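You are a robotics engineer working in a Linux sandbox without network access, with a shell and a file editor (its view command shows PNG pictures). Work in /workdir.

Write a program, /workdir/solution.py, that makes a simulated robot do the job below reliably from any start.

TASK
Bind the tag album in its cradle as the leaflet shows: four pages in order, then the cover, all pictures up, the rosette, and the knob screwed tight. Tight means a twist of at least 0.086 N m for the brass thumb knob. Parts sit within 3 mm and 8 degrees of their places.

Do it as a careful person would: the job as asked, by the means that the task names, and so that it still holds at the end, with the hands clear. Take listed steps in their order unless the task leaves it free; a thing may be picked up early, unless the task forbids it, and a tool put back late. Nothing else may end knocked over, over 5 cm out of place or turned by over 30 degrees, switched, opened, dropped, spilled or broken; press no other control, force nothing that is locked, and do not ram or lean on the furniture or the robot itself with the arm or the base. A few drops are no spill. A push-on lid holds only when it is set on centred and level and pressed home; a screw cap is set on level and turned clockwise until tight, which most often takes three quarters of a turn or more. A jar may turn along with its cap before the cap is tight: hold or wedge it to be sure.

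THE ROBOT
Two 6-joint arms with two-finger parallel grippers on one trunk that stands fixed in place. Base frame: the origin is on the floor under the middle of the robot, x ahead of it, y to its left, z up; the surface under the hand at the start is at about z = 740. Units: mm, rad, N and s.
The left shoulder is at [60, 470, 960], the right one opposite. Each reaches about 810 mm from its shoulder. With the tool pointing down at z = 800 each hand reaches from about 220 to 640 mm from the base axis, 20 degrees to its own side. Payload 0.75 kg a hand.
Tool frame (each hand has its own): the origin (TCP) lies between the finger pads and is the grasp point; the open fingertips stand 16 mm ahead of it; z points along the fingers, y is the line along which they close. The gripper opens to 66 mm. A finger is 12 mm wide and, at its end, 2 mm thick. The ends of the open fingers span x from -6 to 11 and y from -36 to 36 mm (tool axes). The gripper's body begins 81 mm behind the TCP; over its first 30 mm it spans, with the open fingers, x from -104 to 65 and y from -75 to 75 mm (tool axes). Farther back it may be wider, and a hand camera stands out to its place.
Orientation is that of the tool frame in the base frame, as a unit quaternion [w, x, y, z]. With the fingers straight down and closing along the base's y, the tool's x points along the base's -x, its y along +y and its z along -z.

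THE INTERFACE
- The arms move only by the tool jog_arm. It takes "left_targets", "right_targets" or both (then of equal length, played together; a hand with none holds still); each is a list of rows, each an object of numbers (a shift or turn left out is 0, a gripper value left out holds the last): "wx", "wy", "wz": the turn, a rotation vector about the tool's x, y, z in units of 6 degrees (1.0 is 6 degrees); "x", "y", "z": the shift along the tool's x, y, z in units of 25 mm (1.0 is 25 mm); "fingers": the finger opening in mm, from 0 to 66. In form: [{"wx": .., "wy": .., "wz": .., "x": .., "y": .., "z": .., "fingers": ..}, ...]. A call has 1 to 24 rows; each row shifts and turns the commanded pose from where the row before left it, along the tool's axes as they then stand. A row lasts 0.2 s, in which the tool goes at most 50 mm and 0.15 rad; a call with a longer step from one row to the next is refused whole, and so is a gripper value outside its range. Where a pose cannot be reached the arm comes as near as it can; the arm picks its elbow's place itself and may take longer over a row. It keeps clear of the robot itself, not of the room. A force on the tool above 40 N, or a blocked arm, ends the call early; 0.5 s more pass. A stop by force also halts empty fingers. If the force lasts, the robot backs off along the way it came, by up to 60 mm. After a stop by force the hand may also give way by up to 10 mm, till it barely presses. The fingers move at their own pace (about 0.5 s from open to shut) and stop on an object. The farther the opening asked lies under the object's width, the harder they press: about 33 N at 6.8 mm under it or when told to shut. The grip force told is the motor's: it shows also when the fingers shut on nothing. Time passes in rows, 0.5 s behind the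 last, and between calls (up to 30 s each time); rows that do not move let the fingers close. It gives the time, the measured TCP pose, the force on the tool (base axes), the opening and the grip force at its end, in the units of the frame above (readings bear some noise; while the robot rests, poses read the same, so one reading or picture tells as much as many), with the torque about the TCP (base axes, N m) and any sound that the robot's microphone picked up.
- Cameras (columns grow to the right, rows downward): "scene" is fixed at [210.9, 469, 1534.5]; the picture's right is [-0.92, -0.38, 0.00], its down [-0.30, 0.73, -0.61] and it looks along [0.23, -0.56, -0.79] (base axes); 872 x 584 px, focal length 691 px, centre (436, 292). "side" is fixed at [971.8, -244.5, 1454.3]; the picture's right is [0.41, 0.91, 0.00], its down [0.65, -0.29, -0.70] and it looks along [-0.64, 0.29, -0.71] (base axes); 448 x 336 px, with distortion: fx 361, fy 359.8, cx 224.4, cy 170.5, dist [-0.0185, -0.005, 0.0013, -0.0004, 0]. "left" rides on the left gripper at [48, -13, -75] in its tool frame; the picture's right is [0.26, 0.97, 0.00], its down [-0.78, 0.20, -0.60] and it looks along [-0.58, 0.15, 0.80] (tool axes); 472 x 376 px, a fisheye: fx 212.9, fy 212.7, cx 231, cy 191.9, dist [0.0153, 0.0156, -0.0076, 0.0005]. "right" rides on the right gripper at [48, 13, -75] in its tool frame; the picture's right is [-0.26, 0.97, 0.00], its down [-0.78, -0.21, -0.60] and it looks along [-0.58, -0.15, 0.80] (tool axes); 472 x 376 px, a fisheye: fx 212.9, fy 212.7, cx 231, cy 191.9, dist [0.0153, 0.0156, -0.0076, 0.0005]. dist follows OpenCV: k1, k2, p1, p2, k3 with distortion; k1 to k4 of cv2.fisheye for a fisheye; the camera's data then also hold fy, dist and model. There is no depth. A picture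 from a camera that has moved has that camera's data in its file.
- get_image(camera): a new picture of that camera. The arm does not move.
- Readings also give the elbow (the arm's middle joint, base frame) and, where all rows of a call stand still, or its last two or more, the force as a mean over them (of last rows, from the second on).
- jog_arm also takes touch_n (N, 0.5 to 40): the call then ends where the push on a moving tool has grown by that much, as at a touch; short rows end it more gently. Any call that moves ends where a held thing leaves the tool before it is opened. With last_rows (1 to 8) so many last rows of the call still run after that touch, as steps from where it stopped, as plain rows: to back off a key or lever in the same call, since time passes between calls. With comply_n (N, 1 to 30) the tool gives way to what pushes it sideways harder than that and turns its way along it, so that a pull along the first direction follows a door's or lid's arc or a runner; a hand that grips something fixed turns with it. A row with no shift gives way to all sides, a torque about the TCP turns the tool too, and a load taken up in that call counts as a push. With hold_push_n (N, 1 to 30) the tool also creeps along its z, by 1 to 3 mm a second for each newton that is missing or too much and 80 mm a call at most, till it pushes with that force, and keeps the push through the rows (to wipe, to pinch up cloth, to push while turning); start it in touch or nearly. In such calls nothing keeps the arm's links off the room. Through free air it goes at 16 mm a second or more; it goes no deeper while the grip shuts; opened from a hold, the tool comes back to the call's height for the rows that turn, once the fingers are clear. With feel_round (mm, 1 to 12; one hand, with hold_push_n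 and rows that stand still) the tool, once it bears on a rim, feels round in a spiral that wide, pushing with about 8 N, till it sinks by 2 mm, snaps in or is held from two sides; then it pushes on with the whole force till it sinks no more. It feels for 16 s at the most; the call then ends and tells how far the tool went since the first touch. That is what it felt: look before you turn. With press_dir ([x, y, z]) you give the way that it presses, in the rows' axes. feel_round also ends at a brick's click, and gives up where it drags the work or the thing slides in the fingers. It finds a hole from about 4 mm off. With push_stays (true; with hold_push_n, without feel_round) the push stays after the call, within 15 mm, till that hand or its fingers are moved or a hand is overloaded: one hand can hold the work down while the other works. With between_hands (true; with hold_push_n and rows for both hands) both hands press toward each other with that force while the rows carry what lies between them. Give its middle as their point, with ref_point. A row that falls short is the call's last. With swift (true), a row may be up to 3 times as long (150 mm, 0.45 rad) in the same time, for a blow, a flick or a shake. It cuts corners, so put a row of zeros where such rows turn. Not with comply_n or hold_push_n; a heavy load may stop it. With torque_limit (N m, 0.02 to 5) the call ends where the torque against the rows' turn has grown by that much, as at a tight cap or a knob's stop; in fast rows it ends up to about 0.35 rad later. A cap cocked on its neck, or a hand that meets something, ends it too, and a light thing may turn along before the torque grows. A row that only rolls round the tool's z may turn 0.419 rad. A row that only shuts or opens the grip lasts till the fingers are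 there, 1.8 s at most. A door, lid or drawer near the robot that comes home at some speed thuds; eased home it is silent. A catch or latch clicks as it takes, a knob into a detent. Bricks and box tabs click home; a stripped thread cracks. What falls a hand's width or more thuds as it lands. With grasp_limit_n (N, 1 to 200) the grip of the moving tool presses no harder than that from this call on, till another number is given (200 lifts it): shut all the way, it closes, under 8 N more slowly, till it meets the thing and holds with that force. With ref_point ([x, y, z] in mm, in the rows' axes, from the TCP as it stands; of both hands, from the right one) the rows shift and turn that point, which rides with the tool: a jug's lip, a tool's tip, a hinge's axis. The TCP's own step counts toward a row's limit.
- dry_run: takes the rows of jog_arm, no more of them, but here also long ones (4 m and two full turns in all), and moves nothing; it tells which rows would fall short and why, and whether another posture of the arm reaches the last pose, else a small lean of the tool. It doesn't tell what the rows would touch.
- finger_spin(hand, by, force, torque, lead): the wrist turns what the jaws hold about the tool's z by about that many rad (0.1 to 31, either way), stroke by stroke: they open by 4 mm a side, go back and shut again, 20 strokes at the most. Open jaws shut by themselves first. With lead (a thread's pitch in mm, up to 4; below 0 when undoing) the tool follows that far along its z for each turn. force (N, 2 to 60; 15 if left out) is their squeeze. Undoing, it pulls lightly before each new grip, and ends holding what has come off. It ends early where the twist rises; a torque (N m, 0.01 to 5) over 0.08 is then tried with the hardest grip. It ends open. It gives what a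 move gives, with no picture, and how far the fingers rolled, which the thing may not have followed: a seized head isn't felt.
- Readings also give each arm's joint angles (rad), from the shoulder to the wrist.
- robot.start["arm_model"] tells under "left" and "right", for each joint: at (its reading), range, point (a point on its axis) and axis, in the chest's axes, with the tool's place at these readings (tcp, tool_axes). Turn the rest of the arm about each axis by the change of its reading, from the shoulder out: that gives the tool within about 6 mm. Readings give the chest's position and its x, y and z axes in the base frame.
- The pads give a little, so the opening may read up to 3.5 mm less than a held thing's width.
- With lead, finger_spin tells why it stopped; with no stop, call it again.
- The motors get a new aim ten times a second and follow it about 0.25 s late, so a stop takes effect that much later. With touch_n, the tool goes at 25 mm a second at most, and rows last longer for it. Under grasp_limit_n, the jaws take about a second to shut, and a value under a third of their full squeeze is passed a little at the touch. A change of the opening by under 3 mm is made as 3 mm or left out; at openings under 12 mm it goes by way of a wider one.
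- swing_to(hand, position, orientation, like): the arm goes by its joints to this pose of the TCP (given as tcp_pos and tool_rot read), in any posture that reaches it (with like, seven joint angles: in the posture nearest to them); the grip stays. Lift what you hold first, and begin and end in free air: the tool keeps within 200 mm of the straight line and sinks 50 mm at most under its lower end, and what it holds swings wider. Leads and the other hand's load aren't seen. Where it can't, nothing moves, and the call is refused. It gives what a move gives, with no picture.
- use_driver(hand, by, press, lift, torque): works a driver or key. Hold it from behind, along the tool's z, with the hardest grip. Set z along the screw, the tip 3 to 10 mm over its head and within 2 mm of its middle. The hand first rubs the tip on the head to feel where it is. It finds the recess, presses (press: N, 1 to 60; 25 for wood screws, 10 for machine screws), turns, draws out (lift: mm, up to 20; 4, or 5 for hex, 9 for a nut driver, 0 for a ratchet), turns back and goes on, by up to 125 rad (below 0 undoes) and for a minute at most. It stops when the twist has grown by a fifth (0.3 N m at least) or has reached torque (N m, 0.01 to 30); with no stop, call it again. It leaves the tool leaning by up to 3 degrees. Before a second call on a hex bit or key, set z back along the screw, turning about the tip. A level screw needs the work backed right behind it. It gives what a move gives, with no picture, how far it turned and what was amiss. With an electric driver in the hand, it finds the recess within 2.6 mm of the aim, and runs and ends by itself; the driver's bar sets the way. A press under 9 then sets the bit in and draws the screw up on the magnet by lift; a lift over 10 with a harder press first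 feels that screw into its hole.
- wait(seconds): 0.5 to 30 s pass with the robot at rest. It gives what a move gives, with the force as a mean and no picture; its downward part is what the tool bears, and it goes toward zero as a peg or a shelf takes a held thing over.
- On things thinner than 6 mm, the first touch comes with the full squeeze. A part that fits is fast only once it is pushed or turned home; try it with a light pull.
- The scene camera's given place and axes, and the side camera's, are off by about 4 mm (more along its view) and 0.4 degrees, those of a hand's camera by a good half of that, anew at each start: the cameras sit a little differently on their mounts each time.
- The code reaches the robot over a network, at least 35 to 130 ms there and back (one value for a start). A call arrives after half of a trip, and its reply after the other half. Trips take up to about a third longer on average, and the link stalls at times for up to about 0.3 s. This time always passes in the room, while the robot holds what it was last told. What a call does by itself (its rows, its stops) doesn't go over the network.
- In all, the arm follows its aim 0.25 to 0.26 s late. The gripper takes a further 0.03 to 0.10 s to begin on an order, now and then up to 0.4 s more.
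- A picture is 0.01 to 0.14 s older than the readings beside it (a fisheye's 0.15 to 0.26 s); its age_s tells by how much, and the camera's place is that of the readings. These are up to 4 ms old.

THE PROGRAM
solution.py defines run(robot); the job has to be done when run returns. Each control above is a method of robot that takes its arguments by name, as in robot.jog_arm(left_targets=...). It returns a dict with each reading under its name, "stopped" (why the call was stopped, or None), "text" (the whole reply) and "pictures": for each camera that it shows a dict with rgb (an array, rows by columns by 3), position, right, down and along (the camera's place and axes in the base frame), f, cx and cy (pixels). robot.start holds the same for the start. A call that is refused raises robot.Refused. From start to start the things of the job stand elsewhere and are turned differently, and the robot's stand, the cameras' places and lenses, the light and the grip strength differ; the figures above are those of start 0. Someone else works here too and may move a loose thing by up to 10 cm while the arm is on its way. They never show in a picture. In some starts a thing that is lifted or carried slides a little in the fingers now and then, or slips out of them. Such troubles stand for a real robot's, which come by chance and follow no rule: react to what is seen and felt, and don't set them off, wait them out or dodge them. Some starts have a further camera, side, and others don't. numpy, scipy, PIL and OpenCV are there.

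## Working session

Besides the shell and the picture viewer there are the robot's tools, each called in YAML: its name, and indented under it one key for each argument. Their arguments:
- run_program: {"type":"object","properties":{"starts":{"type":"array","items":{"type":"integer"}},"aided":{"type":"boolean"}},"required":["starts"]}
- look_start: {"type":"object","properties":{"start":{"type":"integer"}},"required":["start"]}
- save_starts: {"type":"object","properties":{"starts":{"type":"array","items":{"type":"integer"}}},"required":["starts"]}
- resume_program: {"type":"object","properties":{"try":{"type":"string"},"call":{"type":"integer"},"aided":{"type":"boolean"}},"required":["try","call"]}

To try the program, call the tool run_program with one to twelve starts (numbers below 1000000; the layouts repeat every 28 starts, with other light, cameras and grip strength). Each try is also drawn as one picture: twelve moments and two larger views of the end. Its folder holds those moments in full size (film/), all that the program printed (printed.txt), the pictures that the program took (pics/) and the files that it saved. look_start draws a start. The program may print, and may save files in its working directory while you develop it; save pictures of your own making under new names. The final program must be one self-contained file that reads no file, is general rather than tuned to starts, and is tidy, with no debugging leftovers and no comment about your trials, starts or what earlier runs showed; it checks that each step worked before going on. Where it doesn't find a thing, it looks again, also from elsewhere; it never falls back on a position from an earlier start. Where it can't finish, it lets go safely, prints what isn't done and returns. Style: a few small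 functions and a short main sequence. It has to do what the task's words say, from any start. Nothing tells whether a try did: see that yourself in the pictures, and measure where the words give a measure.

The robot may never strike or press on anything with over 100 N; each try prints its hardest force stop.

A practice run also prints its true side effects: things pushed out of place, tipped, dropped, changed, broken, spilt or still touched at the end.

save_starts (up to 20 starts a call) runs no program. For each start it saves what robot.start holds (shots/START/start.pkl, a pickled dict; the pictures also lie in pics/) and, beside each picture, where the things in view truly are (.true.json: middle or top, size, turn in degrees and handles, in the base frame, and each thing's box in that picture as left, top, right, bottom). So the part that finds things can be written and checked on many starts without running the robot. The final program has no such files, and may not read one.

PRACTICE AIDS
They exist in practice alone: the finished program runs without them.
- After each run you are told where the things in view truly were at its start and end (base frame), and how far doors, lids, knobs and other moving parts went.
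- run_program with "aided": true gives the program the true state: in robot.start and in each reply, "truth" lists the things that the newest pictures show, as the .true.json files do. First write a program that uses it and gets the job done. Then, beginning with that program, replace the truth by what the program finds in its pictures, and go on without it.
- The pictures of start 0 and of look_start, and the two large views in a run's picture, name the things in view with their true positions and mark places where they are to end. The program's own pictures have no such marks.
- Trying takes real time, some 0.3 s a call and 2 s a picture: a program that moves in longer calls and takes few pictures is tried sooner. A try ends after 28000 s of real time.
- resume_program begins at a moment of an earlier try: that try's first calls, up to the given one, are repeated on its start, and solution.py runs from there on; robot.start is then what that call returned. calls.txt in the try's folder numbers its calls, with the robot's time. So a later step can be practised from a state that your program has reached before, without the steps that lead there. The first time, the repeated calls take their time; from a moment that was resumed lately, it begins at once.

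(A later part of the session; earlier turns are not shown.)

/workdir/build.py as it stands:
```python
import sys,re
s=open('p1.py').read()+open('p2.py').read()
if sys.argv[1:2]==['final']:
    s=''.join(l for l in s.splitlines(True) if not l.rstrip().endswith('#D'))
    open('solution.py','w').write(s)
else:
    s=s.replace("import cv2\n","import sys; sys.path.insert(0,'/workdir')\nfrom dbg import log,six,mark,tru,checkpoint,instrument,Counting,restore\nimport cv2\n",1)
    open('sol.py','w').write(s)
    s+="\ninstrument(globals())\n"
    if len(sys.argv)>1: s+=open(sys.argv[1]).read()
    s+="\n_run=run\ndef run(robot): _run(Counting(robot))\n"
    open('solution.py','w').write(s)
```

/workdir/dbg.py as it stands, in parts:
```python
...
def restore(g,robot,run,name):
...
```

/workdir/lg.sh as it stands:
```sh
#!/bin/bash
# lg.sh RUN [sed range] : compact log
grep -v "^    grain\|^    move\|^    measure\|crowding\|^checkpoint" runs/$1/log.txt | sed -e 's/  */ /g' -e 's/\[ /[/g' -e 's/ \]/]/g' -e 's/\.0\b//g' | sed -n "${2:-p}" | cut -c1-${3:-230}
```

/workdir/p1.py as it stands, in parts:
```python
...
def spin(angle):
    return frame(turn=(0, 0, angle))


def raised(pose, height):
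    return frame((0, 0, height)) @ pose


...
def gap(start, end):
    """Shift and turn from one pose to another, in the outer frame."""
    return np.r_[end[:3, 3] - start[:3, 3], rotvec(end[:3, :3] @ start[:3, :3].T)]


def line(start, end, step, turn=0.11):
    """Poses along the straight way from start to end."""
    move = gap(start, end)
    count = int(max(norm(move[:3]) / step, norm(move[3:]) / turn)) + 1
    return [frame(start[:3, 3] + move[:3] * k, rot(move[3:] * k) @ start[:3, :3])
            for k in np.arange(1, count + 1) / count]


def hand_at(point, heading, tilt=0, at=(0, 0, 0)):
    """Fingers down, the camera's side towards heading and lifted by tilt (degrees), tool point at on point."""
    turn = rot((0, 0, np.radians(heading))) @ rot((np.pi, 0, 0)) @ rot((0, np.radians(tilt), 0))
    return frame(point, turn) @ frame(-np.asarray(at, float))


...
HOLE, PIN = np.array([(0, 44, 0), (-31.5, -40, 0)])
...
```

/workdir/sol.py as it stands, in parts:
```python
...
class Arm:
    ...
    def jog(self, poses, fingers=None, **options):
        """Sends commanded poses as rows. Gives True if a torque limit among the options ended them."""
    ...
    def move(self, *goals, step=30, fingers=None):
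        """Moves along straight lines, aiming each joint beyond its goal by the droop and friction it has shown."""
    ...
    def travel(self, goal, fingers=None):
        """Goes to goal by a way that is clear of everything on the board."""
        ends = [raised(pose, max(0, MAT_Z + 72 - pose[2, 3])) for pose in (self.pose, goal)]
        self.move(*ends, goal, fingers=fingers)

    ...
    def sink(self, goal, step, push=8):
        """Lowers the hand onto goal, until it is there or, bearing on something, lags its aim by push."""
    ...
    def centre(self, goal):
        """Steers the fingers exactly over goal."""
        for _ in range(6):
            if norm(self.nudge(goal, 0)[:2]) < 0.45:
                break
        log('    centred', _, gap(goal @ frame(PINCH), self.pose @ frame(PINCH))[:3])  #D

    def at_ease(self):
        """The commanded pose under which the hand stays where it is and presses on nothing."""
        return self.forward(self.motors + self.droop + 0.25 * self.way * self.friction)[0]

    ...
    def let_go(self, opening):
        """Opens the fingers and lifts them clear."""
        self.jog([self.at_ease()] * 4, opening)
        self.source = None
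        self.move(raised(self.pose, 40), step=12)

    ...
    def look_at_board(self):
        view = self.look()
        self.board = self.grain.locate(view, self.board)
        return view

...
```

```bash
cd /workdir && for r in 7 4 14 2; do echo $r; grep -h "  T (\|=====" runs/021_start$r/log.txt | sed -n '/===== knob tight/,$p' | sed -e "s/.*('back cove', \[\([0-9.-]*\), \([0-9.-]*\), \([0-9.]*\)\], \([-0-9.]*\).*/\1,\2,\4/" | grep -v "T (" | sed 's/\.0//g' | tr '\n' ' '; echo; done
```

```text
7
===== knob tight 457.50 399,31,-93 399,31,-93 399,31,-93 399,31,-93 399,31,-93 399,31,-93 399,31,-93 399,31,-93 399,31,-93 399,31,-93 399,31,-93 400,31,-93 399,31,-93 399,31,-93 399,31,-93 399,31,-93 399,31,-93 399,30,-93 399,31,-93 399,30,-93 399,30,-93 400,30,-93 400,30,-93 ===== return 844.80 
4
===== knob tight 584.90 424,27,-95 424,27,-95 424,28,-96 424,28,-96 424,28,-96 424,28,-96 424,28,-96 424,28,-96 424,28,-96 424,28,-96 424,28,-96 424,27,-96 425,28,-95 425,27,-96 425,27,-96 425,27,-96 425,27,-96 425,27,-96 425,27,-96 425,27,-96 425,27,-96 425,27,-96 426,26,-96 425,26,-96 ===== return 1026.40 
14
===== knob tight 465.10 422,29,-96 422,28,-96 422,29,-96 422,28,-96 422,29,-96 422,29,-96 422,28,-96 422,29,-96 422,29,-96 422,29,-96 423,28,-96 423,28,-96 423,28,-95 423,28,-96 423,28,-96 423,28,-96 423,28,-96 423,28,-96 ===== return 796.10 
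2
===== knob tight 483.20 428,33,-92 428,33,-92 428,33,-92 428,33,-92 428,33,-92 428,32,-92 428,33,-92 428,33,-92 428,32,-92 428,33,-92 428,32,-92 427,33,-92 428,32,-92 428,32,-92 428,33,-92 428,32,-92 428,32,-92 428,32,-92 428,32,-92 428,32,-92 ===== return 8230 
```

```bash
cd /workdir && for r in 4 14 2; do echo $r; ./lg.sh 021_start$r '/===== knob tight/,/===== return/p' 170 | grep -v "^ T\|^ sink\|recognise" | cut -c1-100; done
```

```text
4
===== knob tight 584.90
 arrived [-1. 2.2 -1.4]
 centred 5 [-0. 0.1 -2.1]
 stroke 0.13 0.04 False turn 2.99 [0.1 -0.1 -2.] [-0.6 -2.4 30.5] 17.80 28.70
 stroke 0.13 0.04 False turn 2.99 [0.3 -0.4 -2.2] [-0.1 -2. 30.2] 17.20 27.80
 arrived [0.6 0.9 0.2]
 stroke 0.13 0.04 False turn 2.99 [0.5 1. 0.2] [-0.7 -2.3 32.7] 17.40 28.40
 centred 0 [0.4 0.1 -0.]
 stroke 0.13 0.04 False turn 2.99 [0.2 0.2 -0.] [-0.2 -1.4 32.7] 17.60 28.20
 stroke 0.13 0.04 False turn 2.99 [0.4 0.8 -0.1] [-0.4 -2.4 32.8] 17.80 27.90
 stroke 0.13 0.04 False turn 2.99 [0.3 0.6 -0.4] [-0.3 -1.5 31.7] 17.20 27.70
 stroke 0.13 0.04 False turn 2.99 [0.3 0.3 -0.2] [-0.2 -1.7 32.] 17.20 28.10
 stroke 0.13 0.04 False turn 2.99 [0.2 -0. -0.1] [-0. -1.5 32.6] 17.60 28.00
 stroke 0.13 0.04 False turn 2.99 [0.1 0.1 0.] [0. -1.8 33.] 17.80 28.50
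 stroke 0.13 0.04 False turn 2.99 [0.6 0.5 -0.2] [-0.2 -2.1 32.4] 17.20 27.60
 stroke 0.13 0.04 False turn 2.99 [0.6 0.3 0.1] [-0. -2. 32.3] 17.20 28.20
 stroke 0.13 0.04 False turn 2.99 [0.3 -0.1 0.1] [0.4 -1.5 32.7] 17.60 28.60
 stroke 0.13 0.04 True turn 1.98 [0.6 0.3 0.3] [1.7 -1.7 33.1] 17.80 28.20
 arrived [-1.1 -0.4 -0.1]
 centred 0 [0.2 0. -0.]
 stroke 0.01 0.16 False turn 0.18 [0.1 -0.1 -0.] [0.7 0.5 33.4] 17.80 28.10
 stroke 0.01 0.10 False turn 0.18 [0.7 -0.3 0.5] [1.7 0.8 34.] 17.60 28.50
 centred 5 [-0.4 0.6 0.6]
 stroke 0.01 0.16 False turn 0.18 [0.2 0. 0.7] [1.6 0.7 33.8] 17.40 27.90
 stroke 0.01 0.10 False turn 0.18 [0.7 -0.3 0.7] [1. 0.3 33.7] 17.20 28.00
 centred 0 [-0.3 0.2 0.9]
 stroke 0.01 0.16 False turn 0.18 [0.5 -0.7 0.8] [1.2 0.2 33.9] 17.20 28.00
 centred 5 [0. 0.7 0.8]
 stroke 0.01 0.10 False turn 0.18 [0.5 0.1 1.] [1.5 0.2 34.] 17.20 28.10
 centred 2 [0.4 -0.1 1.]
 stroke 0.01 0.16 False turn 0.18 [0.5 -0. 1.1] [1.6 0.4 33.6] 17.20 28.00
 stroke 0.01 0.10 True turn 0.17 [-1.1 -0.1 0.9] [1.1 -0.1 33.4] 17.20 27.80
 centred 5 [-0.2 0.8 0.3]
 stroke 0.01 0.16 False turn 0.18 [0.2 0.3 0.4] [1.8 0.6 33.] 17.20 28.20
 stroke 0.01 0.10 True turn 0.17 [-0.1 0.1 1.4] [1.5 0. 34.] 17.20 27.60
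 crossing [-0.1 43.4 40.7]
 on post [-0.1 -0.6 -0.1 0. -0. 0.]
 seated [-0.4 -0. -0.3 0. 0.4 0.1] hole [-0.5 -0. -0.3] tail [-0.4 -0. -0.3]
===== return 1026.40
14
===== knob tight 465.10
 arrived [-0.9 0.4 -1.3]
 stroke 0.13 0.04 False turn 2.99 [-0.9 0.4 -1.3] [0.8 -0.1 31.3] 17.20 33.30
 centred 0 [-0.3 0.3 -1.8]
 stroke 0.13 0.04 False turn 2.99 [-0.5 0.2 -1.9] [0.6 -0.5 30.9] 17.70 32.70
 arrived [-0.2 -1.3 -0.6]
 centred 1 [-0.3 -0.3 -1.5]
 stroke 0.13 0.04 False turn 2.99 [-0.2 0.1 -1.1] [0.9 -0.4 31.7] 17.80 32.60
 stroke 0.13 0.04 False turn 2.99 [0.1 0.3 -0.7] [0.5 -1.1 31.9] 17.20 32.90
 stroke 0.13 0.04 False turn 2.99 [0.9 0.1 -1.1] [0.7 -1.2 32.2] 17.40 32.70
 stroke 0.13 0.04 False turn 2.99 [0.7 0.9 -1.3] [0.6 -1.1 31.9] 17.80 32.60
 stroke 0.13 0.04 False turn 2.99 [0.4 -0.1 -0.5] [0.9 -1. 32.] 17.70 33.30
 stroke 0.13 0.04 False turn 2.99 [0.8 0.6 -1.7] [0.6 -1.2 31.4] 17.20 32.90
 stroke 0.13 0.04 False turn 2.99 [0.6 0.9 -1.8] [0.7 -0.8 31.4] 17.40 33.60
 stroke 0.13 0.04 False turn 2.99 [0.7 0.5 -1.9] [1. -0.5 31.1] 17.80 33.10
 centred 5 [-0.4 0.5 -1.5]
 stroke 0.13 0.04 False turn 2.99 [-0.3 0.3 -1.3] [0.9 -0.8 31.6] 17.60 33.30
 stroke 0.13 0.04 False turn 2.99 [-0.6 -0.5 0.1] [1.2 -0.4 32.8] 17.20 33.40
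 stroke 0.13 0.04 True turn 1.81 [-0.7 -0.8 0.2] [1.6 -0.5 32.6] 17.60 32.80
 arrived [-1.7 -0.3 0.8]
 centred 3 [0.1 -0.4 2.]
 stroke 0.01 0.16 False turn 0.18 [0.2 -0.4 1.9] [1.5 0.8 35.5] 17.60 32.90
 stroke 0.01 0.10 True turn 0.06 [-0.3 0.3 2.] [1.5 1.2 35.2] 17.20 33.50
 stroke 0.01 0.16 False turn 0.18 [0.6 0.8 2.] [2.4 1.7 35.4] 17.10 32.80
 centred 2 [0.2 0.1 2.6]
 stroke 0.01 0.10 True turn 0.15 [-0.4 -0.5 3.3] [0.8 -0.2 35.8] 16.90 32.90
 crossing [0.5 43.7 40.]
 on post [0.5 -0.3 -0.8 -0. -0. 0.]
 seated [-0.2 0.3 -0.2 -1.1 0.2 -0.1] hole [-0.2 0.3 -0.5] tail [-0.3 0.3 0.4]
===== return 796.10
2
===== knob tight 483.20
 arrived [0.3 -0.8 0.7]
 stroke 0.13 0.04 False turn 2.99 [0.4 -0.5 0.7] [1.3 -0.9 33.6] 17.30 33.30
 stroke 0.13 0.04 False turn 2.99 [0.2 -0.8 0.3] [1.3 -0.8 33.3] 17.60 33.20
 stroke 0.13 0.04 False turn 2.99 [-0.2 -0.5 -0.1] [1.3 -0.7 32.5] 17.60 32.70
 stroke 0.13 0.04 False turn 2.99 [-0.6 -0.7 -1.] [1.4 -0.4 31.9] 17.30 32.90
 stroke 0.13 0.04 False turn 2.99 [-0.6 -0.3 -1.7] [1.2 -0.7 31.] 17.30 32.60
 centred 1 [0. 0.2 -2.]
 stroke 0.13 0.04 False turn 2.99 [-0.2 0.5 -1.6] [1.4 -1.3 31.1] 17.60 32.80
 stroke 0.13 0.04 False turn 2.99 [0. 0.3 -1.6] [1.4 -0.9 31.3] 17.60 32.70
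 stroke 0.13 0.04 False turn 2.99 [-0.2 0.1 -1.5] [1.6 -0.7 31.1] 17.30 32.90
 stroke 0.13 0.04 False turn 2.99 [0.4 -0.4 -1.] [1.9 -0.8 32.] 17.60 33.20
 centred 1 [0.1 -0.3 -0.9]
 stroke 0.13 0.04 False turn 2.99 [-0. -0.2 -0.9] [1.6 0.2 32.1] 17.60 32.90
 centred 2 [0. 0.2 -1.1]
 stroke 0.13 0.04 False turn 2.99 [0.2 -0.1 -0.8] [1.7 -0.8 31.4] 17.30 32.80
 centred 1 [-0.4 0.2 -1.2]
 stroke 0.13 0.04 False turn 2.99 [-0.3 0.3 -1.1] [0.2 -0.2 31.9] 17.30 32.70
 centred 2 [0.2 -0.2 -1.4]
 stroke 0.13 0.04 True turn 0.85 [0.3 -0.2 -1.4] [2.5 0. 31.8] 17.60 33.50
 stroke 0.01 0.16 False turn 0.18 [1.2 -0.3 -2.1] [2.7 0.4 31.1] 17.30 33.00
 centred 5 [-0.2 0.1 -2.]
 stroke 0.01 0.10 False turn 0.18 [-0.2 0.2 -1.6] [1.8 0.5 31.4] 17.30 33.30
 centred 5 [0.2 0.6 -1.6]
 stroke 0.01 0.16 False turn 0.18 [0.5 0.1 -1.2] [2.2 -0.2 32.] 17.30 33.40
 stroke 0.01 0.10 True turn 0.16 [0.4 -0.6 -1.5] [1.8 -0.7 31.7] 17.30 32.80
 stroke 0.01 0.16 False turn 0.18 [0.2 -0.5 -1.6] [2.1 -0.6 31.5] 17.30 32.80
 stroke 0.01 0.10 True turn 0.17 [0.6 0.2 -1.6] [2.6 -0. 31.7] 17.30 33.10
 crossing [0.7 43.9 40.8]
 on post [0.7 -0.1 0. -0. 0. 0.]
 seated [0.2 0.2 -0.1 -0.7 1.4 -0.5] hole [0.3 0.2 -0.3] tail [-0. 0.2 0.2]
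===== return 823.00
```

```bash
cd /workdir && grep -h "  T (\|=====\|find back" runs/021_start7/log.txt | sed -n '1,/===== knob tight/p' | cut -c1-150; sed -n 1,50p runs/021_start7/log.txt | cut -c1-170
```

```text
  find back cover scene 0.47 [-54.  84.  15.   0.   0.   9.]
  find back cover side 0.77 [-46.  20.  15.   0.   0.   0.]
  find back cover scene 0.75 [-41.  58.  15.   0.   0.  -3.]
        T ('ag page', [398.0, 32.0, 764.0], -92.0, 0) ('back cove', [398.0, 32.0, 774.0], -92.0, 0)
===== green page 133.00
        T ('tag page', [398.0, 32.0, 767.0], -92.0, 0) ('back cove', [398.0, 32.0, 774.0], -92.0, 0)
===== blue page 185.20
        T ('ag page', [399.0, 32.0, 769.0], -92.0, 0) ('back cove', [399.0, 32.0, 774.0], -92.0, 0)
===== yellow page 242.80
        T (' tag page', [399.0, 31.0, 772.0], -93.0, 0) ('back cove', [399.0, 31.0, 774.0], -93.0, 0)
===== front cover 296.50
        T ('front cov', [398.0, 31.0, 774.0], -93.0, 0) ('back cove', [399.0, 32.0, 774.0], -92.0, 0)
===== rosette 345.40
        T ('e washer', [401.0, 75.0, 777.0], -92.0, 0)
===== knob 399.90
        T ('thumb kno', [400.0, 76.0, 788.0], -96.0, 0)
===== knob tight 457.50
left mount 0.86 [ 0.7  0.9  1.  -0.   0.   0. ]
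right mount 0.84 [-2.9 -1.2  1.9 -0.   0.   0. ]
    move [1.6 1.5 0.6] miss [ 18.7   3.1  -2.9 -18.2   7.2  20.6] way -1.00 droop [ 1.5 -1.5] fr [19.2  4.3]
    move [0.4 0.9 1.4] miss [  9.3   3.6  -0.7 -17.8   2.1  17.4] way -1.00 droop [ 1.8 -0.4] fr [19.1  4.8]
  find back cover scene 0.47 [-54.  84.  15.   0.   0.   9.]
  find back cover side 0.77 [-46.  20.  15.   0.   0.   0.]
    move [-3.8  0.4 -9.3] miss [ -4.9 -16.7   1.8   3.7  -4.4  -9.2] way 1.00 droop [-6.6  0.6] fr [14.9  4.4]
    measure back cover v1 first 0.95 best 0.95 [-0.  -0.  -1.1 -2.2  2.2 -0.4]
    move [-2.1 -2.  -3.9] miss [ 0.2 -1.9 -7.8  1.3 -1.2  1.6] way 1.00 droop [-7.5 -3.3] fr [14.5  2.5]
    measure back cover v2 first 0.98 best 0.98 [-0.4 -0.3 -0.7  0.9  0.7  0. ]
    grain v1 tiles 199 miss 0.04 [-0.3  0.  -0.5  0.9  0.8 -0. ]
    grain v1 tiles 198 miss 0.03 [-0. -0. -0.  0. -0. -0.]
  levelled [-0.5  0.  -0.6  0.7  0.5  0.1]
right offsets [ -3.7   7.4  -4.5  18.9 -65.8 -10.4] board [11.4  7.   0.  -0.   0.   0.2]
    move [0.5 3.8 0.1] miss [ -5.9  -7.3  14.6   8.2  -1.6 -12.8] way -1.00 droop [-11.2   4. ] fr [16.3  6.2]
    grain v3 tiles 149 miss 0.04 [ 0.  -0.3 -0.4  0.   0.  -0. ]
    move [0.8 0.5 3.7] miss [ 0.2  7.7 -2.2 -2.3  2.3  6.4] way 1.00 droop [-7.3  2.9] fr [18.2  5.6]
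    grain v4 tiles 187 miss 0.04 [-0.1 -0.2  0.2 -0.1 -0.1  0. ]
    sink | [ 0.4 -0.6 18.3] [-1.6 -1.3 11.4] [-0.3  0.3  8.8] [-0.4  0.3  4.8] [-0.3  0.2  0.2] lag 0.80
    move [10.5 -9.3  2.2] miss [24.7  5.9 -1.7  7.7 -2.  -0.9] way 1.00 droop [-4.4  2. ] fr [19.7  6. ]
    grain v5 tiles 134 miss 0.04 [ 0.5  0.3  0.2  0.   0.  -0.1]
  slid [ 0.5 12.2  0. ] hand [-0.3  0.1  0. ] [-8.1, -17.3, 8.6] 7.60
    move [ 8.2 -5.3  1.9] miss [15.9  3.3  0.2  1.   3.9  1.1] way 1.00 droop [-2.7  2.1] fr [20.5  6. ]
    grain v6 tiles 155 miss 0.04 [-0.   0.1 -0.2 -0.1 -0.   0. ]
  slid [-1.5 22.3  0. ] hand [-0.3  0.2 -0. ] [-6.8, -19.1, 10.7] 7.60
    move [ 5.8 -1.8  2. ] miss [ 7.1  2.6  2.   3.6  8.5 -7.1] way 1.00 droop [-1.4  3.1] fr [21.2  5.5]
    grain v7 tiles 153 miss 0.04 [ 0.1 -0.3  0.3  0.   0.  -0.2]
  slid [-14.4  40.8   0. ] hand [-0.3  0.4 -0.3] [-3.8, -15.9, 9.9] 7.60
    move [ 5.6 -1.8  2.1] miss [ 7.1  2.7  2.7  5.3  6.3 -7.1] way 1.00 droop [-0.1  4.5] fr [21.8  6.2]
    grain v8 tiles 154 miss 0.04 [-0.   0.   0.1 -0.  -0.1  0.1]
  slid [-14.5  40.7   0. ] hand [-0.3  0.4 -0.3] [6.9, -6.0, 9.5] 7.60
    move [ 4.7 -1.6  2.3] miss [ 7.1  2.6  3.1  3.4  1.5 -6.3] way 1.00 droop [1.3 6. ] fr [22.5  7. ]
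    grain v9 tiles 154 miss 0.04 [-0.1  0.   0.2  0.   0.  -0.1]
  slid [-15.6  41.    0. ] hand [-0.3  0.4 -0.3] [4.7, -10.8, 8.5] 7.60
    move [ 4.2 -1.4  2.2] miss [ 7.   2.3  2.8 -0.7  0.3  0.4] way 1.00 droop [2.4 7.4] fr [23.1  7.5]
    grain v10 tiles 154 miss 0.04 [-0.1  0.  -0.  -0.  -0.1  0. ]
  slid [-16.1  41.2   0. ] hand [-0.2  0.4 -0.3] [9.7, -6.1, 10.6] 7.60
    move [ 4.1 -1.3  2.3] miss [ 6.8  2.4  2.7 -1.4  0.1  2.7] way 1.00 droop [3.6 8.8] fr [23.7  7.5]
    grain v11 tiles 156 miss 0.04 [-0.1  0.   0.1  0.   0.  -0. ]
  slid [-16.2  41.3   0. ] hand [-0.2  0.4 -0.3] [7.6, -9.1, 10.5] 7.60
    move [ 3.9 -1.2  2.3] miss [ 6.5  2.6  2.3 -1.4  0.4  0.5] way 1.00 droop [4.9 9.9] fr [24.3  7.5]
    grain v12 tiles 156 miss 0.04 [-0. -0. -0. -0.  0. -0.]
  slid [-16.3  41.3   0. ] hand [-0.3  0.4 -0.3] [13.8, -5.3, 12.7] 7.60
    move [ 3.7 -0.8  2.4] miss [ 5.9  2.4  2.4 -3.8  0.8  4.6] way 1.00 droop [ 6.1 11.2] fr [24.9  7.5]
    grain v13 tiles 156 miss 0.04 [-0.1  0.1  0.1  0.  -0.1  0.1]
  slid [-16.5  41.8   0. ] hand [-0.2  0.4 -0.3] [15.0, -5.2, 13.3] 7.60
    move [ 3.3 -0.6  2.4] miss [ 5.2  2.6  2.3 -3.3  0.5  0.9] way 1.00 droop [ 7.4 12.3] fr [25.6  7.5]
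    grain v14 tiles 156 miss 0.04 [-0.1 -0.1 -0.  -0.   0.  -0. ]
  slid [-16.9  41.9   0. ] hand [-0.2  0.4 -0.3] [12.8, -7.4, 13.2] 7.60
    move [-27.3  10.7 -11.3] miss [-47.7 -15.2  -7.4   4.3 -11.2   3.7] way -1.00 droop [-0.2  8.6] fr [29.4  7.5]
```

```bash
cd /workdir && for r in 4 2 14 7; do echo $r; grep -h -A1 "  stroke" runs/021_start$r/log.txt | grep -v "^--" | paste - - | sed -e 's/\.0\b//g' | python3 -c "
import sys,re
for l in list(sys.stdin)[11:]:
    a=l.split()[:6]; t=re.findall(r\"\('([^']*)', \[([^\]]*)\], ([-0-9]+), ([-0-9]+)\)\",l)
    print(*a[1:],[(n[-3:],c,y) for n,c,y,_ in t])
"; done; cat runs/021_start4/printed.txt | tail -5; ls runs/021_start4 | grep -v "^[vm][0-9]"
```

```text
4
0.13 0.04 False turn 2.99 [('her', '429, 71, 777', '-95'), ('kno', '429, 71, 783', '-179'), ('ove', '424, 27, 774', '-96')]
0.13 0.04 True turn 1.98 [('her', '429, 71, 777', '-94'), ('kno', '429, 72, 783', '71'), ('ove', '425, 28, 774', '-95')]
0.01 0.16 False turn 0.18 [('her', '429, 71, 777', '-95'), ('kno', '429, 71, 783', '64'), ('ove', '425, 27, 774', '-96')]
0.01 0.10 False turn 0.18 [('her', '429, 70, 777', '-95'), ('kno', '430, 71, 783', '54'), ('ove', '425, 27, 774', '-96')]
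0.01 0.16 False turn 0.18 [('her', '429, 70, 777', '-95'), ('kno', '430, 71, 783', '49'), ('ove', '425, 27, 774', '-96')]
0.01 0.10 False turn 0.18 [('her', '429, 70, 777', '-95'), ('kno', '430, 71, 783', '48'), ('ove', '425, 27, 774', '-96')]
0.01 0.16 False turn 0.18 [('her', '429, 70, 777', '-95'), ('kno', '430, 71, 783', '47'), ('ove', '425, 27, 774', '-96')]
0.01 0.10 False turn 0.18 [('her', '429, 70, 777', '-95'), ('kno', '430, 70, 783', '47'), ('ove', '425, 27, 774', '-96')]
0.01 0.16 False turn 0.18 [('her', '429, 70, 777', '-95'), ('kno', '430, 70, 783', '46'), ('ove', '425, 27, 774', '-96')]
0.01 0.10 True turn 0.17 [('her', '429, 70, 777', '-95'), ('kno', '430, 70, 783', '46'), ('ove', '425, 27, 774', '-96')]
0.01 0.16 False turn 0.18 [('her', '429, 70, 777', '-95'), ('kno', '430, 70, 783', '45'), ('ove', '425, 27, 774', '-96')]
0.01 0.10 True turn 0.17 [('her', '430, 70, 777', '-95'), ('kno', '430, 70, 783', '45'), ('ove', '426, 26, 774', '-96')]
2
0.13 0.04 False turn 2.99 [('her', '429, 77, 777', '-92'), ('kno', '428, 77, 784', '-71'), ('ove', '427, 33, 775', '-92')]
0.13 0.04 True turn 0.85 [('her', '430, 76, 777', '-93'), ('kno', '430, 76, 783', '-121'), ('ove', '428, 32, 774', '-92')]
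0.01 0.16 False turn 0.18 [('her', '430, 76, 777', '-95'), ('kno', '430, 76, 783', '-130'), ('ove', '428, 32, 774', '-92')]
0.01 0.10 False turn 0.18 [('her', '430, 76, 777', '-95'), ('kno', '430, 77, 783', '-131'), ('ove', '428, 33, 774', '-92')]
0.01 0.16 False turn 0.18 [('her', '430, 76, 777', '-95'), ('kno', '430, 76, 783', '-131'), ('ove', '428, 32, 774', '-92')]
0.01 0.10 True turn 0.16 [('her', '430, 76, 777', '-95'), ('kno', '430, 76, 783', '-131'), ('ove', '428, 32, 774', '-92')]
0.01 0.16 False turn 0.18 [('her', '430, 75, 777', '-95'), ('kno', '430, 76, 783', '-132'), ('ove', '428, 32, 774', '-92')]
0.01 0.10 True turn 0.17 [('her', '430, 75, 777', '-95'), ('kno', '430, 76, 783', '-132'), ('ove', '428, 32, 774', '-92')]
14
0.13 0.04 False turn 2.99 [('her', '426, 72, 777', '-95'), ('kno', '427, 72, 784', '-116'), ('ove', '423, 28, 775', '-96')]
0.13 0.04 True turn 1.81 [('her', '426, 72, 777', '-95'), ('kno', '427, 72, 783', '138'), ('ove', '423, 28, 774', '-95')]
0.01 0.16 False turn 0.18 [('her', '427, 72, 777', '-95'), ('kno', '427, 72, 783', '128'), ('ove', '423, 28, 774', '-96')]
0.01 0.10 True turn 0.06 [('her', '426, 72, 777', '-96'), ('kno', '427, 72, 783', '125'), ('ove', '423, 28, 774', '-96')]
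0.01 0.16 False turn 0.18 [('her', '427, 72, 777', '-96'), ('kno', '427, 72, 783', '118'), ('ove', '423, 28, 774', '-96')]
0.01 0.10 True turn 0.15 [('her', '427, 72, 777', '-96'), ('kno', '427, 72, 783', '118'), ('ove', '423, 28, 774', '-96')]
7
0.13 0.04 False turn 2.99 [('her', '402, 76, 777', '-95'), ('kno', '402, 75, 784', '16'), ('ove', '400, 31, 775', '-93')]
0.13 0.04 True turn 2.10 [('her', '401, 75, 777', '-96'), ('kno', '402, 75, 783', '-101'), ('ove', '399, 31, 775', '-93')]
0.01 0.16 False turn 0.18 [('her', '401, 75, 777', '-96'), ('kno', '402, 75, 783', '-106'), ('ove', '399, 31, 774', '-93')]
0.01 0.10 True turn 0.04 [('her', '401, 75, 777', '-96'), ('kno', '402, 75, 783', '-108'), ('ove', '399, 31, 774', '-93')]
0.01 0.16 False turn 0.18 [('her', '401, 75, 777', '-97'), ('kno', '402, 75, 783', '-116'), ('ove', '399, 31, 774', '-93')]
0.01 0.10 True turn 0.04 [('her', '401, 75, 777', '-97'), ('kno', '402, 74, 783', '-118'), ('ove', '399, 31, 774', '-93')]
0.13 0.04 True turn 0.02 [('her', '401, 75, 777', '-96'), ('kno', '402, 74, 783', '-122'), ('ove', '399, 30, 774', '-93')]
0.01 0.16 True turn 0.05 [('her', '401, 75, 777', '-97'), ('kno', '402, 74, 783', '-123'), ('ove', '399, 31, 774', '-93')]
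0.01 0.10 True turn 0.02 [('her', '401, 75, 777', '-96'), ('kno', '402, 74, 783', '-123'), ('ove', '399, 30, 774', '-93')]
0.01 0.16 True turn 0.07 [('her', '401, 75, 777', '-97'), ('kno', '402, 74, 783', '-125'), ('ove', '399, 30, 774', '-93')]
0.01 0.10 True turn 0.04 [('her', '401, 74, 777', '-96'), ('kno', '402, 74, 783', '-125'), ('ove', '400, 30, 774', '-93')]
calls.txt
cp_blue.pkl
cp_front.pkl
cp_green.pkl
cp_knob.pkl
cp_return.pkl
cp_rosette.pkl
cp_screw.pkl
cp_yellow.pkl
film
film.png
log.txt
pics
printed.txt
solution.py
```

```bash
cd /workdir && ls runs/021_start4/pics | tail -5; ls runs/021_start4/film; cat runs/021_start4/printed.txt; python3 - <<'E'
import json,glob
f=sorted(glob.glob('shots/4/pics/*scene*.true.json'))
for t in json.load(open(f[0])): print(t)
E
```

```text
821_right.png
824_right.json
824_right.png
827_right.json
827_right.png
00_0s.png
01_84s.png
02_157s.png
03_331s.png
04_441s.png
05_561s.png
06_693s.png
07_816s.png
08_874s.png
09_944s.png
10_996s.png
11_1074s.png
time_s
things
```

View /workdir/runs/021_start4/film.png

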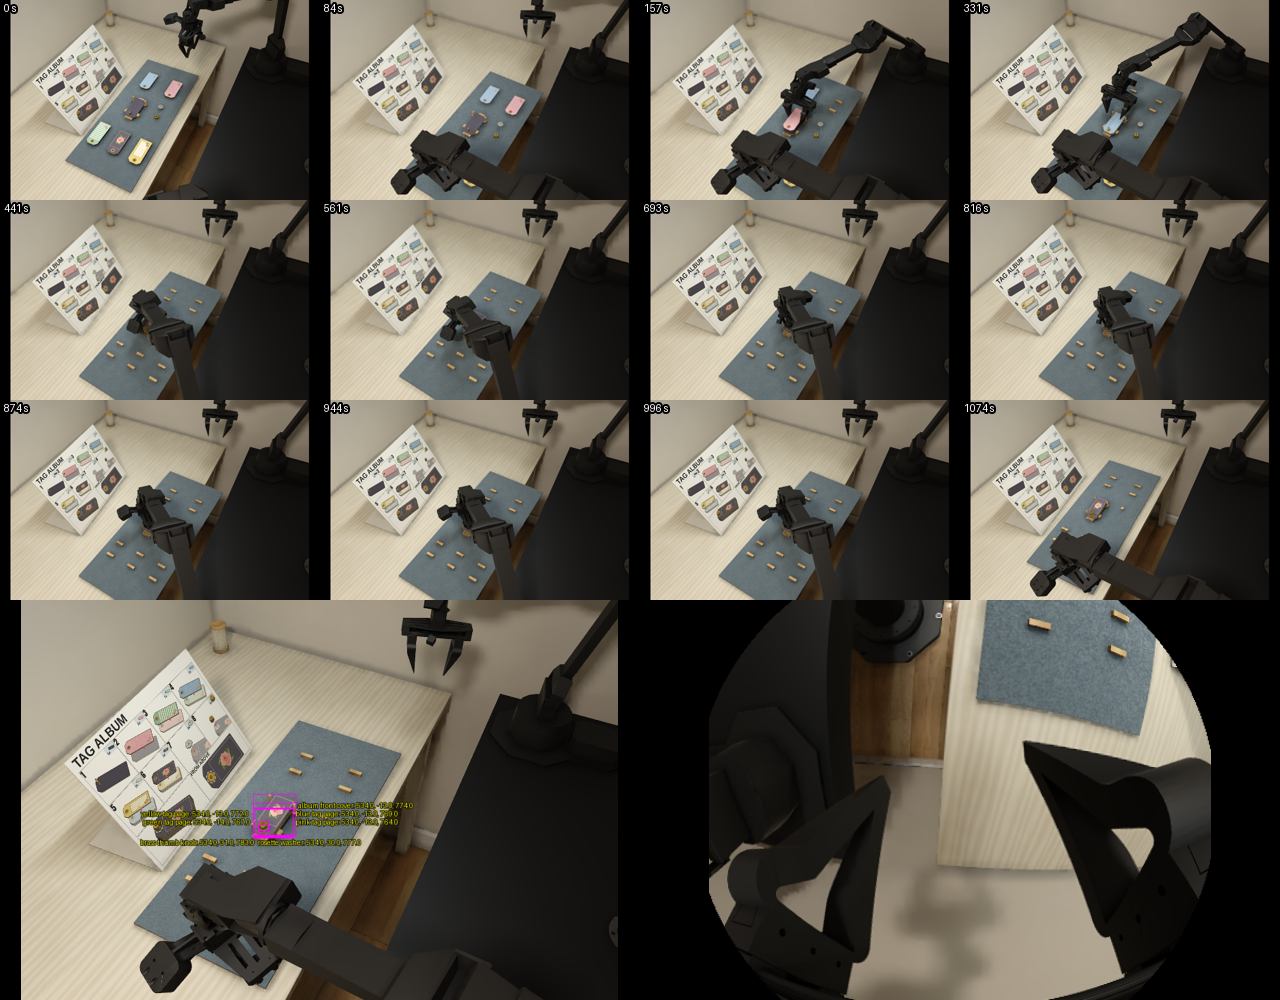

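```bash
cd /workdir && grep -h "checkpoint" runs/021_start4/log.txt runs/021_start2/log.txt; cat > x_tq.py <<'E'
def run(robot):
    bench = restore(globals(), robot, '021_start4', 'return'); arm = bench.arms[0]
    def grip(height=0):
        return arm.board @ hand_at(HOLE + (0, 0, 33.5 + height), 240, 0, (1.5, 0, 16))
    for h in (0, -2.5):
        arm.travel(grip(28), 28); arm.look_at_board(); arm.move(grip(15), step=8); arm.sink(grip(h), 3); arm.jog([arm.at_ease()]); arm.centre(grip())
        start = arm.command
        for shut in (0, 1):
            if shut: arm.shut(200); arm.jog([raised(start, -7)])
            base = arm.command; out=[]
            for k in range(1, 17):
                arm.jog([base @ spin(0.03 * k - 0.02), base @ spin(0.03 * k - 0.01), base @ spin(0.03 * k)])
                out.append((round(arm.motors[5]*1000), arm.reply['left_moment'][2]))
            log('shut', shut, gap(grip(), arm.pose)[:3], arm.reply['left_grip_force'], *[f'{a-out[0][0]}:{b}' for a,b in out]); tru(robot,'knob')
            arm.jog([arm.command]*4, 28); arm.jog(line(arm.command, start@spin(-0.1), 48, .14)); arm.jog([start])
        arm.let_go(28)
E
python3 build.py x_tq.py
```

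```text
checkpoint green page call 204
checkpoint blue page call 258
checkpoint yellow page call 306
checkpoint front cover call 383
checkpoint rosette call 431
checkpoint knob call 485
checkpoint screw call 538
checkpoint return call 751
checkpoint green page call 107
checkpoint blue page call 154
checkpoint yellow page call 208
checkpoint front cover call 282
checkpoint rosette call 329
checkpoint knob call 381
checkpoint screw call 435
checkpoint return call 597
```

resume_program:
  try: "021_start4"
  call: 751
  aided: true

```text
start 4: the program ran to its end; ended at 1153 s after 110 calls; force stops 0; side effects: none; picture: runs/022_start4/film.png
truly, at the start (base frame, mm): pink tag page middle [439.0, -205.0, 759.0], turned -90.0 degrees; green tag page middle [614.0, 175.0, 759.0], turned -90.0 degrees; blue tag page middle [574.0, -205.0, 759.0], turned -90.0 degrees; yellow tag page middle [414.0, 175.0, 759.0], turned -90.0 degrees; album front cover middle [514.0, 175.0, 759.0], turned -90.0 degrees; rosette washer middle [444.0, -75.0, 759.0], turned -90.0 degrees; brass thumb knob middle [435.0, -17.0, 753.0], turned 78.0 degrees; album back cover middle [544.0, -15.0, 774.0], turned -90.0 degrees; album project board middle [514.0, -15.0, 762.0], turned -90.0 degrees
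truly, at the end (base frame, mm): pink tag page middle [425.0, 27.0, 764.0], turned -95.0 degrees; green tag page middle [425.0, 26.0, 767.0], turned -95.0 degrees; blue tag page middle [425.0, 27.0, 769.0], turned -95.0 degrees; yellow tag page middle [425.0, 27.0, 772.0], turned -95.0 degrees; album front cover middle [425.0, 27.0, 774.0], turned -96.0 degrees; rosette washer middle [430.0, 70.0, 777.0], turned -95.0 degrees; brass thumb knob middle [430.0, 70.0, 783.0], turned 39.0 degrees; album back cover middle [425.0, 26.0, 774.0], turned -96.0 degrees; album project board middle [395.0, 29.0, 762.0], turned -95.0 degrees; album leaflet middle [791.0, 7.0, 873.0], turned -86.0 degrees
```

```bash
cd /workdir; grep "^shut\|  T" runs/022_start4/log.txt
```

```text
shut 0 [-1.2  0.2 -3.3] 0.10 0:0.04 -26:0.08 -63:0.04 -89:0.08 -115:0.04 -152:0.07 -175:0.05 -211:0.08 -237:0.07 -267:0.06 -293:0.05 -321:0.03 -356:0.03 -382:0.04 -417:0.04 -444:0.04
        T ('thumb kno', [430.0, 70.0, 783.0], 45.0, 0)
shut 1 [-2.  -2.5 -2.2] 27.80 0:0.1 -35:0.04 -62:0.06 -94:0.12 -115:0.15 -146:0.14 -171:0.2 -202:0.27 -228:0.24 -258:0.27 -286:0.26 -317:0.27 -347:0.28 -378:0.19 -412:0.24 -443:0.23
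        T ('thumb kno', [430.0, 70.0, 783.0], 41.0, 0)
shut 0 [-0.3  0.5 -2.4] 0.00 0:0.07 -28:0.08 -59:0.05 -87:0.04 -119:0.05 -150:0.06 -180:0.08 -208:0.05 -237:0.05 -269:0.05 -300:0.06 -326:0.04 -356:0.05 -386:0.05 -414:0.06 -443:0.04
        T ('thumb kno', [430.0, 70.0, 783.0], 41.0, 0)
shut 1 [ 0.4 -0.9 -3.1] 28.60 0:0.15 -28:0.11 -56:0.08 -89:0.09 -122:0.12 -148:0.16 -173:0.15 -200:0.2 -227:0.18 -258:0.22 -281:0.28 -309:0.31 -339:0.36 -372:0.31 -402:0.31 -433:0.28
        T ('thumb kno', [430.0, 70.0, 783.0], 39.0, 0)
```

```bash
cd /workdir && grep -n "def tighten" -B32 -A28 p2_old.py | grep -v "#D" | cut -c1-150; for r in runs/01[3-7]_*/log.txt; do echo $r; grep -i "stroke\|torq" $r | tail -9 | cut -c1-170; done
```

```text
runs/013_start13/log.txt
runs/014_start13/log.txt
turned tip [ 1.4 -0.4 33.9] Fz 0.40 Mz -0.07 17.80 q7 1.927 lag7 0.00 stopped in row 3 (left hand): the torque grew by the amount asked; the commanded pose is now the mea
lim0.09 tip [ 2.  -0.5 33.7] Fz 1.40 Mz -0.01 17.80 q7 1.906 lag7 0.00 stopped in row 5 (left hand): the torque grew by the amount asked; the commanded pose is now the me
runs/015_start13/log.txt
  lim0.09 tip [-0.2 -0.4 34.5] Fz 0.00 Mz -0.03 17.80 24.20 q7 1.937 lag7 0.00 stopped in row 4 (left hand): the torque grew by t []
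  lim0.12 tip [ 0.6 -0.1 35.8] Fz 0.30 Mz -0.01 17.80 24.20 q7 1.936 lag7 0.00 stopped in row 5 (left hand): the torque grew by t []
  lim0.09 tip [ 1.4 -1.7 37.7] Fz 0.00 Mz -0.02 17.80 23.80 q7 1.937 lag7 0.00 stopped in row 4 (left hand): the torque grew by t []
  lim0.09 tip [ 0.8  1.9 32.8] Fz 0.50 Mz -0.03 17.40 24.30 q7 1.934 lag7 0.00 stopped in row 4 (left hand): the torque grew by t []
  lim0.12 tip [ 1.7  1.7 36. ] Fz -0.50 Mz 0.02 17.40 23.80 q7 1.928 lag7 0.00 stopped in row 5 (left hand): the torque grew by t []
  lim0.15 tip [ 1.6  1.3 36.1] Fz 0.70 Mz 0.01 17.40 23.80 q7 1.930 lag7 0.00 stopped in row 5 (left hand): the torque grew by t []
  lim0.09 tip [ 1.  -0.8 35.6] Fz -0.20 Mz 0.00 17.40 23.90 q7 1.930 lag7 0.00 stopped in row 4 (left hand): the torque grew by t []
runs/016_start5/log.txt
runs/017_start11/log.txt
runs/017_start5/log.txt
```

```bash
cd /workdir && grep -n "stroke\|screw" p2_old.py | head; awk '/^def (screw|tight|turn)/{f=1} f{print; n++} n>48{exit}' p2_old.py | cut -c1-150; cat runs/015_start13/log.txt | grep "lim\|turn" | cut -c1-150 | head -40; cat runs/014_start13/log.txt | cut -c1-200 | tail -40
```

```text
440:def screw(arm):
441:    """Turns the knob down, stroke by stroke and under a light push, until a fresh grip meets a firm twist."""
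453:    def stroke(push, speed, torque):
461:        log('  stroke', speed, torque, stopped, 'turn', rotvec((inv(start) @ arm.command)[:3, :3])[2], apply(inv(arm.board) @ arm.pose, (0, 0, 16)) - HOLE, arm.opening, arm.reply['left_grip_force']); tru(arm.robot, 'knob', 'rosette', 'back')  #D
472:        if stroke(7, 0.13, 0.04):
473:            stroke(2, 0.008, 0.16)
474:            if stroke(2, 0.008, 0.105):
512:    checkpoint(robot, 'screw', arms=arms, far=far, slider=slider.side)  #D
514:    screw(left)
def screw(arm):
    """Turns the knob down, stroke by stroke and under a light push, until a fresh grip meets a firm twist."""
    def axis(height):
        return arm.board @ hand_at(HOLE + (0, 0, height), 240, 0, (1.5, 0, 16))

    def arrive():
        arm.travel(axis(62), 30)
        arm.look_at_board()
        arm.move(axis(48), step=8)
        arm.sink(axis(33.5), 3)
        arm.jog([arm.at_ease()])
        log('  arrived', gap(axis(0), arm.pose)[:3])  #D

    def stroke(push, speed, torque):
        start = arm.command
        arm.shut(200 if speed < 0.05 else 24)
        if abs(arm.opening - KNOB.width) > 3:
            raise Trouble("the fingers missed the knob")
        arm.jog([raised(start, -push)])
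        stopped = arm.jog([raised(start, -push) @ spin(speed * row) for row in range(1, 24)], torque_limit=torque)
        turned = start @ spin(rotvec((inv(start) @ arm.command)[:3, :3])[2])
        log('  stroke', speed, torque, stopped, 'turn', rotvec((inv(start) @ arm.command)[:3, :3])[2], apply(inv(arm.board) @ arm.pose, (0, 0, 16)) - 
        arm.jog([turned] * 4, 28)
        arm.jog(line(turned, start, 48, 0.14))
        return stopped

    for count in range(30):
        off = gap(axis(34.5), arm.pose)
        if not count or norm(off[:2]) > 2.5 or abs(off[2]) > 3:
            arrive()
        else:
            arm.jog([frame(-0.5 * off[:3]) @ arm.command])
        if stroke(7, 0.13, 0.04):
            stroke(2, 0.008, 0.16)
            if stroke(2, 0.008, 0.105):
                return arm.let_go(30)
    raise Trouble("the knob does not get tight")


def persist(step, arms, tries=5):
    """Does a step, and again after trouble, with the hands emptied and lifted clear."""
    for attempt in range(tries):
        try:
            return step(attempt)
        except Trouble as trouble:
            print("Trouble:", trouble)
            log('TROUBLE', trouble)  #D
            for arm in arms:
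                put_back(arm)
  lim0.09 tip [-0.2 -0.4 34.5] Fz 0.00 Mz -0.03 17.80 24.20 q7 1.937 lag7 0.00 stopped in row 4 (left hand): the torque grew by t []
  lim0.12 tip [ 0.6 -0.1 35.8] Fz 0.30 Mz -0.01 17.80 24.20 q7 1.936 lag7 0.00 stopped in row 5 (left hand): the torque grew by t []
  lim0.15 tip [ 1.  -0.4 37.1] Fz 5.30 Mz 0.10 17.80 23.80 q7 1.766 lag7 -12.74  []
  lim0.09 tip [ 1.4 -1.7 37.7] Fz 0.00 Mz -0.02 17.80 23.80 q7 1.937 lag7 0.00 stopped in row 4 (left hand): the torque grew by t []
  lim0.12 tip [-0.  -1.9 38.6] Fz 1.00 Mz 0.20 17.80 24.40 q7 1.765 lag7 -13.11  []
  lim0.09 tip [ 0.8  1.9 32.8] Fz 0.50 Mz -0.03 17.40 24.30 q7 1.934 lag7 0.00 stopped in row 4 (left hand): the torque grew by t []
  lim0.12 tip [ 1.7  1.7 36. ] Fz -0.50 Mz 0.02 17.40 23.80 q7 1.928 lag7 0.00 stopped in row 5 (left hand): the torque grew by t []
  lim0.15 tip [ 1.6  1.3 36.1] Fz 0.70 Mz 0.01 17.40 23.80 q7 1.930 lag7 0.00 stopped in row 5 (left hand): the torque grew by t []
  lim0.19 tip [ 2.   1.6 36.1] Fz 1.70 Mz 0.16 17.80 23.80 q7 1.761 lag7 -15.37  []
  lim0.09 tip [ 1.  -0.8 35.6] Fz -0.20 Mz 0.00 17.40 23.90 q7 1.930 lag7 0.00 stopped in row 4 (left hand): the torque grew by t []
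  lim0.12 tip [ 1.1 -2.8 40.3] Fz 1.90 Mz -0.04 0.00 16.50 q7 1.749 lag7 -8.27  []
dict_keys(['stopped', 'text', 'time_s', 'left_tcp_pos', 'left_tool_rot', 'left_force', 'left_mean force', 'left_moment', 'left_gripper_width', 'left_g
  arr [-0.5 -0.4 35.2] [ 3.9 -8.4 -0.6 -2.3 -0.8  5.4] [ 1.  1.  1. -1. -1.  1.]
  relaxed [-0.6  0.2 35.9]
shut8 tip [ 0.3  0.1 35.9] Fz 3.30 Mz -0.05 17.40 q7 1.944 lag7 1.89 None []
load tip [ 1.1 -1.1 35.3] Fz 10.90 Mz -0.01 17.40 q7 1.944 lag7 1.03 None []
turned tip [ 1.1 -1.3 34.2] Fz 2.30 Mz 0.08 17.40 q7 -1.147 lag7 -13.09 None []
       [('roset', [444.0, 29.0, 777.0], -88.0), ('brass', [444.0, 29.0, 784.0], -81.0), ('album', [444.0, -15.0, 774.0], -90.0)]
back tip [-0.5  0.4 34.3] Fz -2.00 Mz -0.01 28.10 q7 1.941 lag7 5.43 None []
shut9 tip [-0.   0.1 34.3] Fz 1.50 Mz -0.07 17.40 q7 1.950 lag7 -4.13 None []
load tip [ 0.8 -1.1 33.6] Fz 5.60 Mz -0.01 17.40 q7 1.950 lag7 -4.75 None []
turned tip [ 1.4 -1.  33.4] Fz 5.90 Mz -0.02 17.00 q7 -1.152 lag7 -8.30 None []
       [('roset', [445.0, 28.0, 777.0], -89.0), ('brass', [445.0, 28.0, 784.0], 99.0), ('album', [444.0, -16.0, 774.0], -91.0)]
back tip [-0.9  1.  34.3] Fz -1.80 Mz -0.03 28.10 q7 1.936 lag7 10.39 None []
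shut10 tip [-0.4  0.5 34.6] Fz -0.80 Mz -0.05 17.40 q7 1.944 lag7 1.85 None []
load tip [ 0.9 -0.7 33.7] Fz 7.90 Mz -0.06 17.40 q7 1.944 lag7 1.04 None []
turned tip [ 0.7 -1.7 33.1] Fz 4.70 Mz 0.08 17.40 q7 -1.152 lag7 -8.94 None []
       [('roset', [443.0, 29.0, 777.0], -88.0), ('brass', [444.0, 29.0, 784.0], -80.0), ('album', [444.0, -15.0, 774.0], -90.0)]
back tip [-0.6 -0.2 35. ] Fz -1.20 Mz -0.06 28.10 q7 1.943 lag7 3.79 None []
shut11 tip [-0.1 -0.7 34.8] Fz 2.60 Mz -0.04 17.40 q7 1.944 lag7 2.10 None []
load tip [ 0.3 -1.1 34.7] Fz 6.60 Mz 0.00 17.40 q7 1.944 lag7 0.38 None []
turned tip [ 4.9  4.8 32.4] Fz 3.70 Mz -0.07 14.80 q7 -1.147 lag7 -12.52 None []
       [('roset', [443.0, 28.0, 777.0], -89.0), ('brass', [444.0, 28.0, 783.0], 142.0), ('album', [444.0, -16.0, 774.0], -90.0)]
back tip [-1.   0.7 34.8] Fz -1.70 Mz -0.08 28.50 q7 1.943 lag7 3.00 None []
shut12 tip [-0.3  0.6 35. ] Fz 0.20 Mz -0.06 17.80 q7 1.950 lag7 -4.69 None []
load tip [ 1.2 -0.5 33.8] Fz 8.40 Mz -0.05 17.80 q7 1.951 lag7 -7.16 None []
turned tip [ 1.4 -0.4 33.9] Fz 0.40 Mz -0.07 17.80 q7 1.927 lag7 0.00 stopped in row 3 (left hand): the torque grew by the amount asked; the commanded pose is now the measured one []
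       [('roset', [444.0, 28.0, 777.0], -90.0), ('brass', [445.0, 28.0, 783.0], 141.0), ('album', [444.0, -16.0, 774.0], -90.0)]
relax tip [ 2.  -0.5 33.8] Fz 4.10 Mz -0.09 17.80 q7 1.933 lag7 -4.62 None []
lim0.09 tip [ 2.  -0.5 33.7] Fz 1.40 Mz -0.01 17.80 q7 1.906 lag7 0.00 stopped in row 5 (left hand): the torque grew by the amount asked; the commanded pose is now the measured one []
       [('roset', [445.0, 28.0, 777.0], -90.0), ('brass', [445.0, 28.0, 783.0], 141.0), ('album', [445.0, -16.0, 774.0], -91.0)]
lim0.12 tip [ 0.8 -2.5 33.5] Fz 2.90 Mz 0.02 17.80 q7 1.630 lag7 -7.10 None []
       [('roset', [445.0, 28.0, 777.0], -91.0), ('brass', [446.0, 28.0, 783.0], 140.0), ('album', [445.0, -16.0, 775.0], -91.0)]
lim0.16 tip [-0.7 -3.4 32.5] Fz -0.30 Mz 0.17 17.00 q7 1.365 lag7 -18.91 None []
       [('roset', [445.0, 27.0, 777.0], -91.0), ('brass', [446.0, 27.0, 783.0], 140.0), ('album', [445.0, -17.0, 775.0], -91.0)]
lim0.2 tip [-4.5 -5.2 30.1] Fz 5.60 Mz 0.05 14.10 q7 1.094 lag7 -9.50 None []
       [('roset', [447.0, 26.0, 777.0], -91.0), ('brass', [448.0, 26.0, 783.0], 139.0), ('album', [447.0, -18.0, 775.0], -91.0)]
lim0.3 tip [-5.2 -5.6 30.9] Fz 1.70 Mz 0.18 9.20 q7 0.824 lag7 -15.51 None []
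       [('roset', [450.0, 22.0, 778.0], -91.0), ('brass', [451.0, 23.0, 784.0], 139.0), ('album', [450.0, -21.0, 775.0], -91.0)]
lim0.5 tip [-6.5 -7.5 30.3] Fz -0.80 Mz 0.05 0.00 q7 0.760 lag7 0.00 stopped in row 7 (left hand): the held thing left the tool; the commanded pose is now the measured one []
       [('roset', [451.0, 21.0, 777.0], -91.0), ('brass', [452.0, 21.0, 783.0], 139.0), ('album', [451.0, -23.0, 775.0], -91.0)]
       [('roset', [451.0, 21.0, 777.0], -91.0), ('brass', [452.0, 21.0, 783.0], 139.0), ('album', [451.0, -23.0, 774.0], -91.0)]
```

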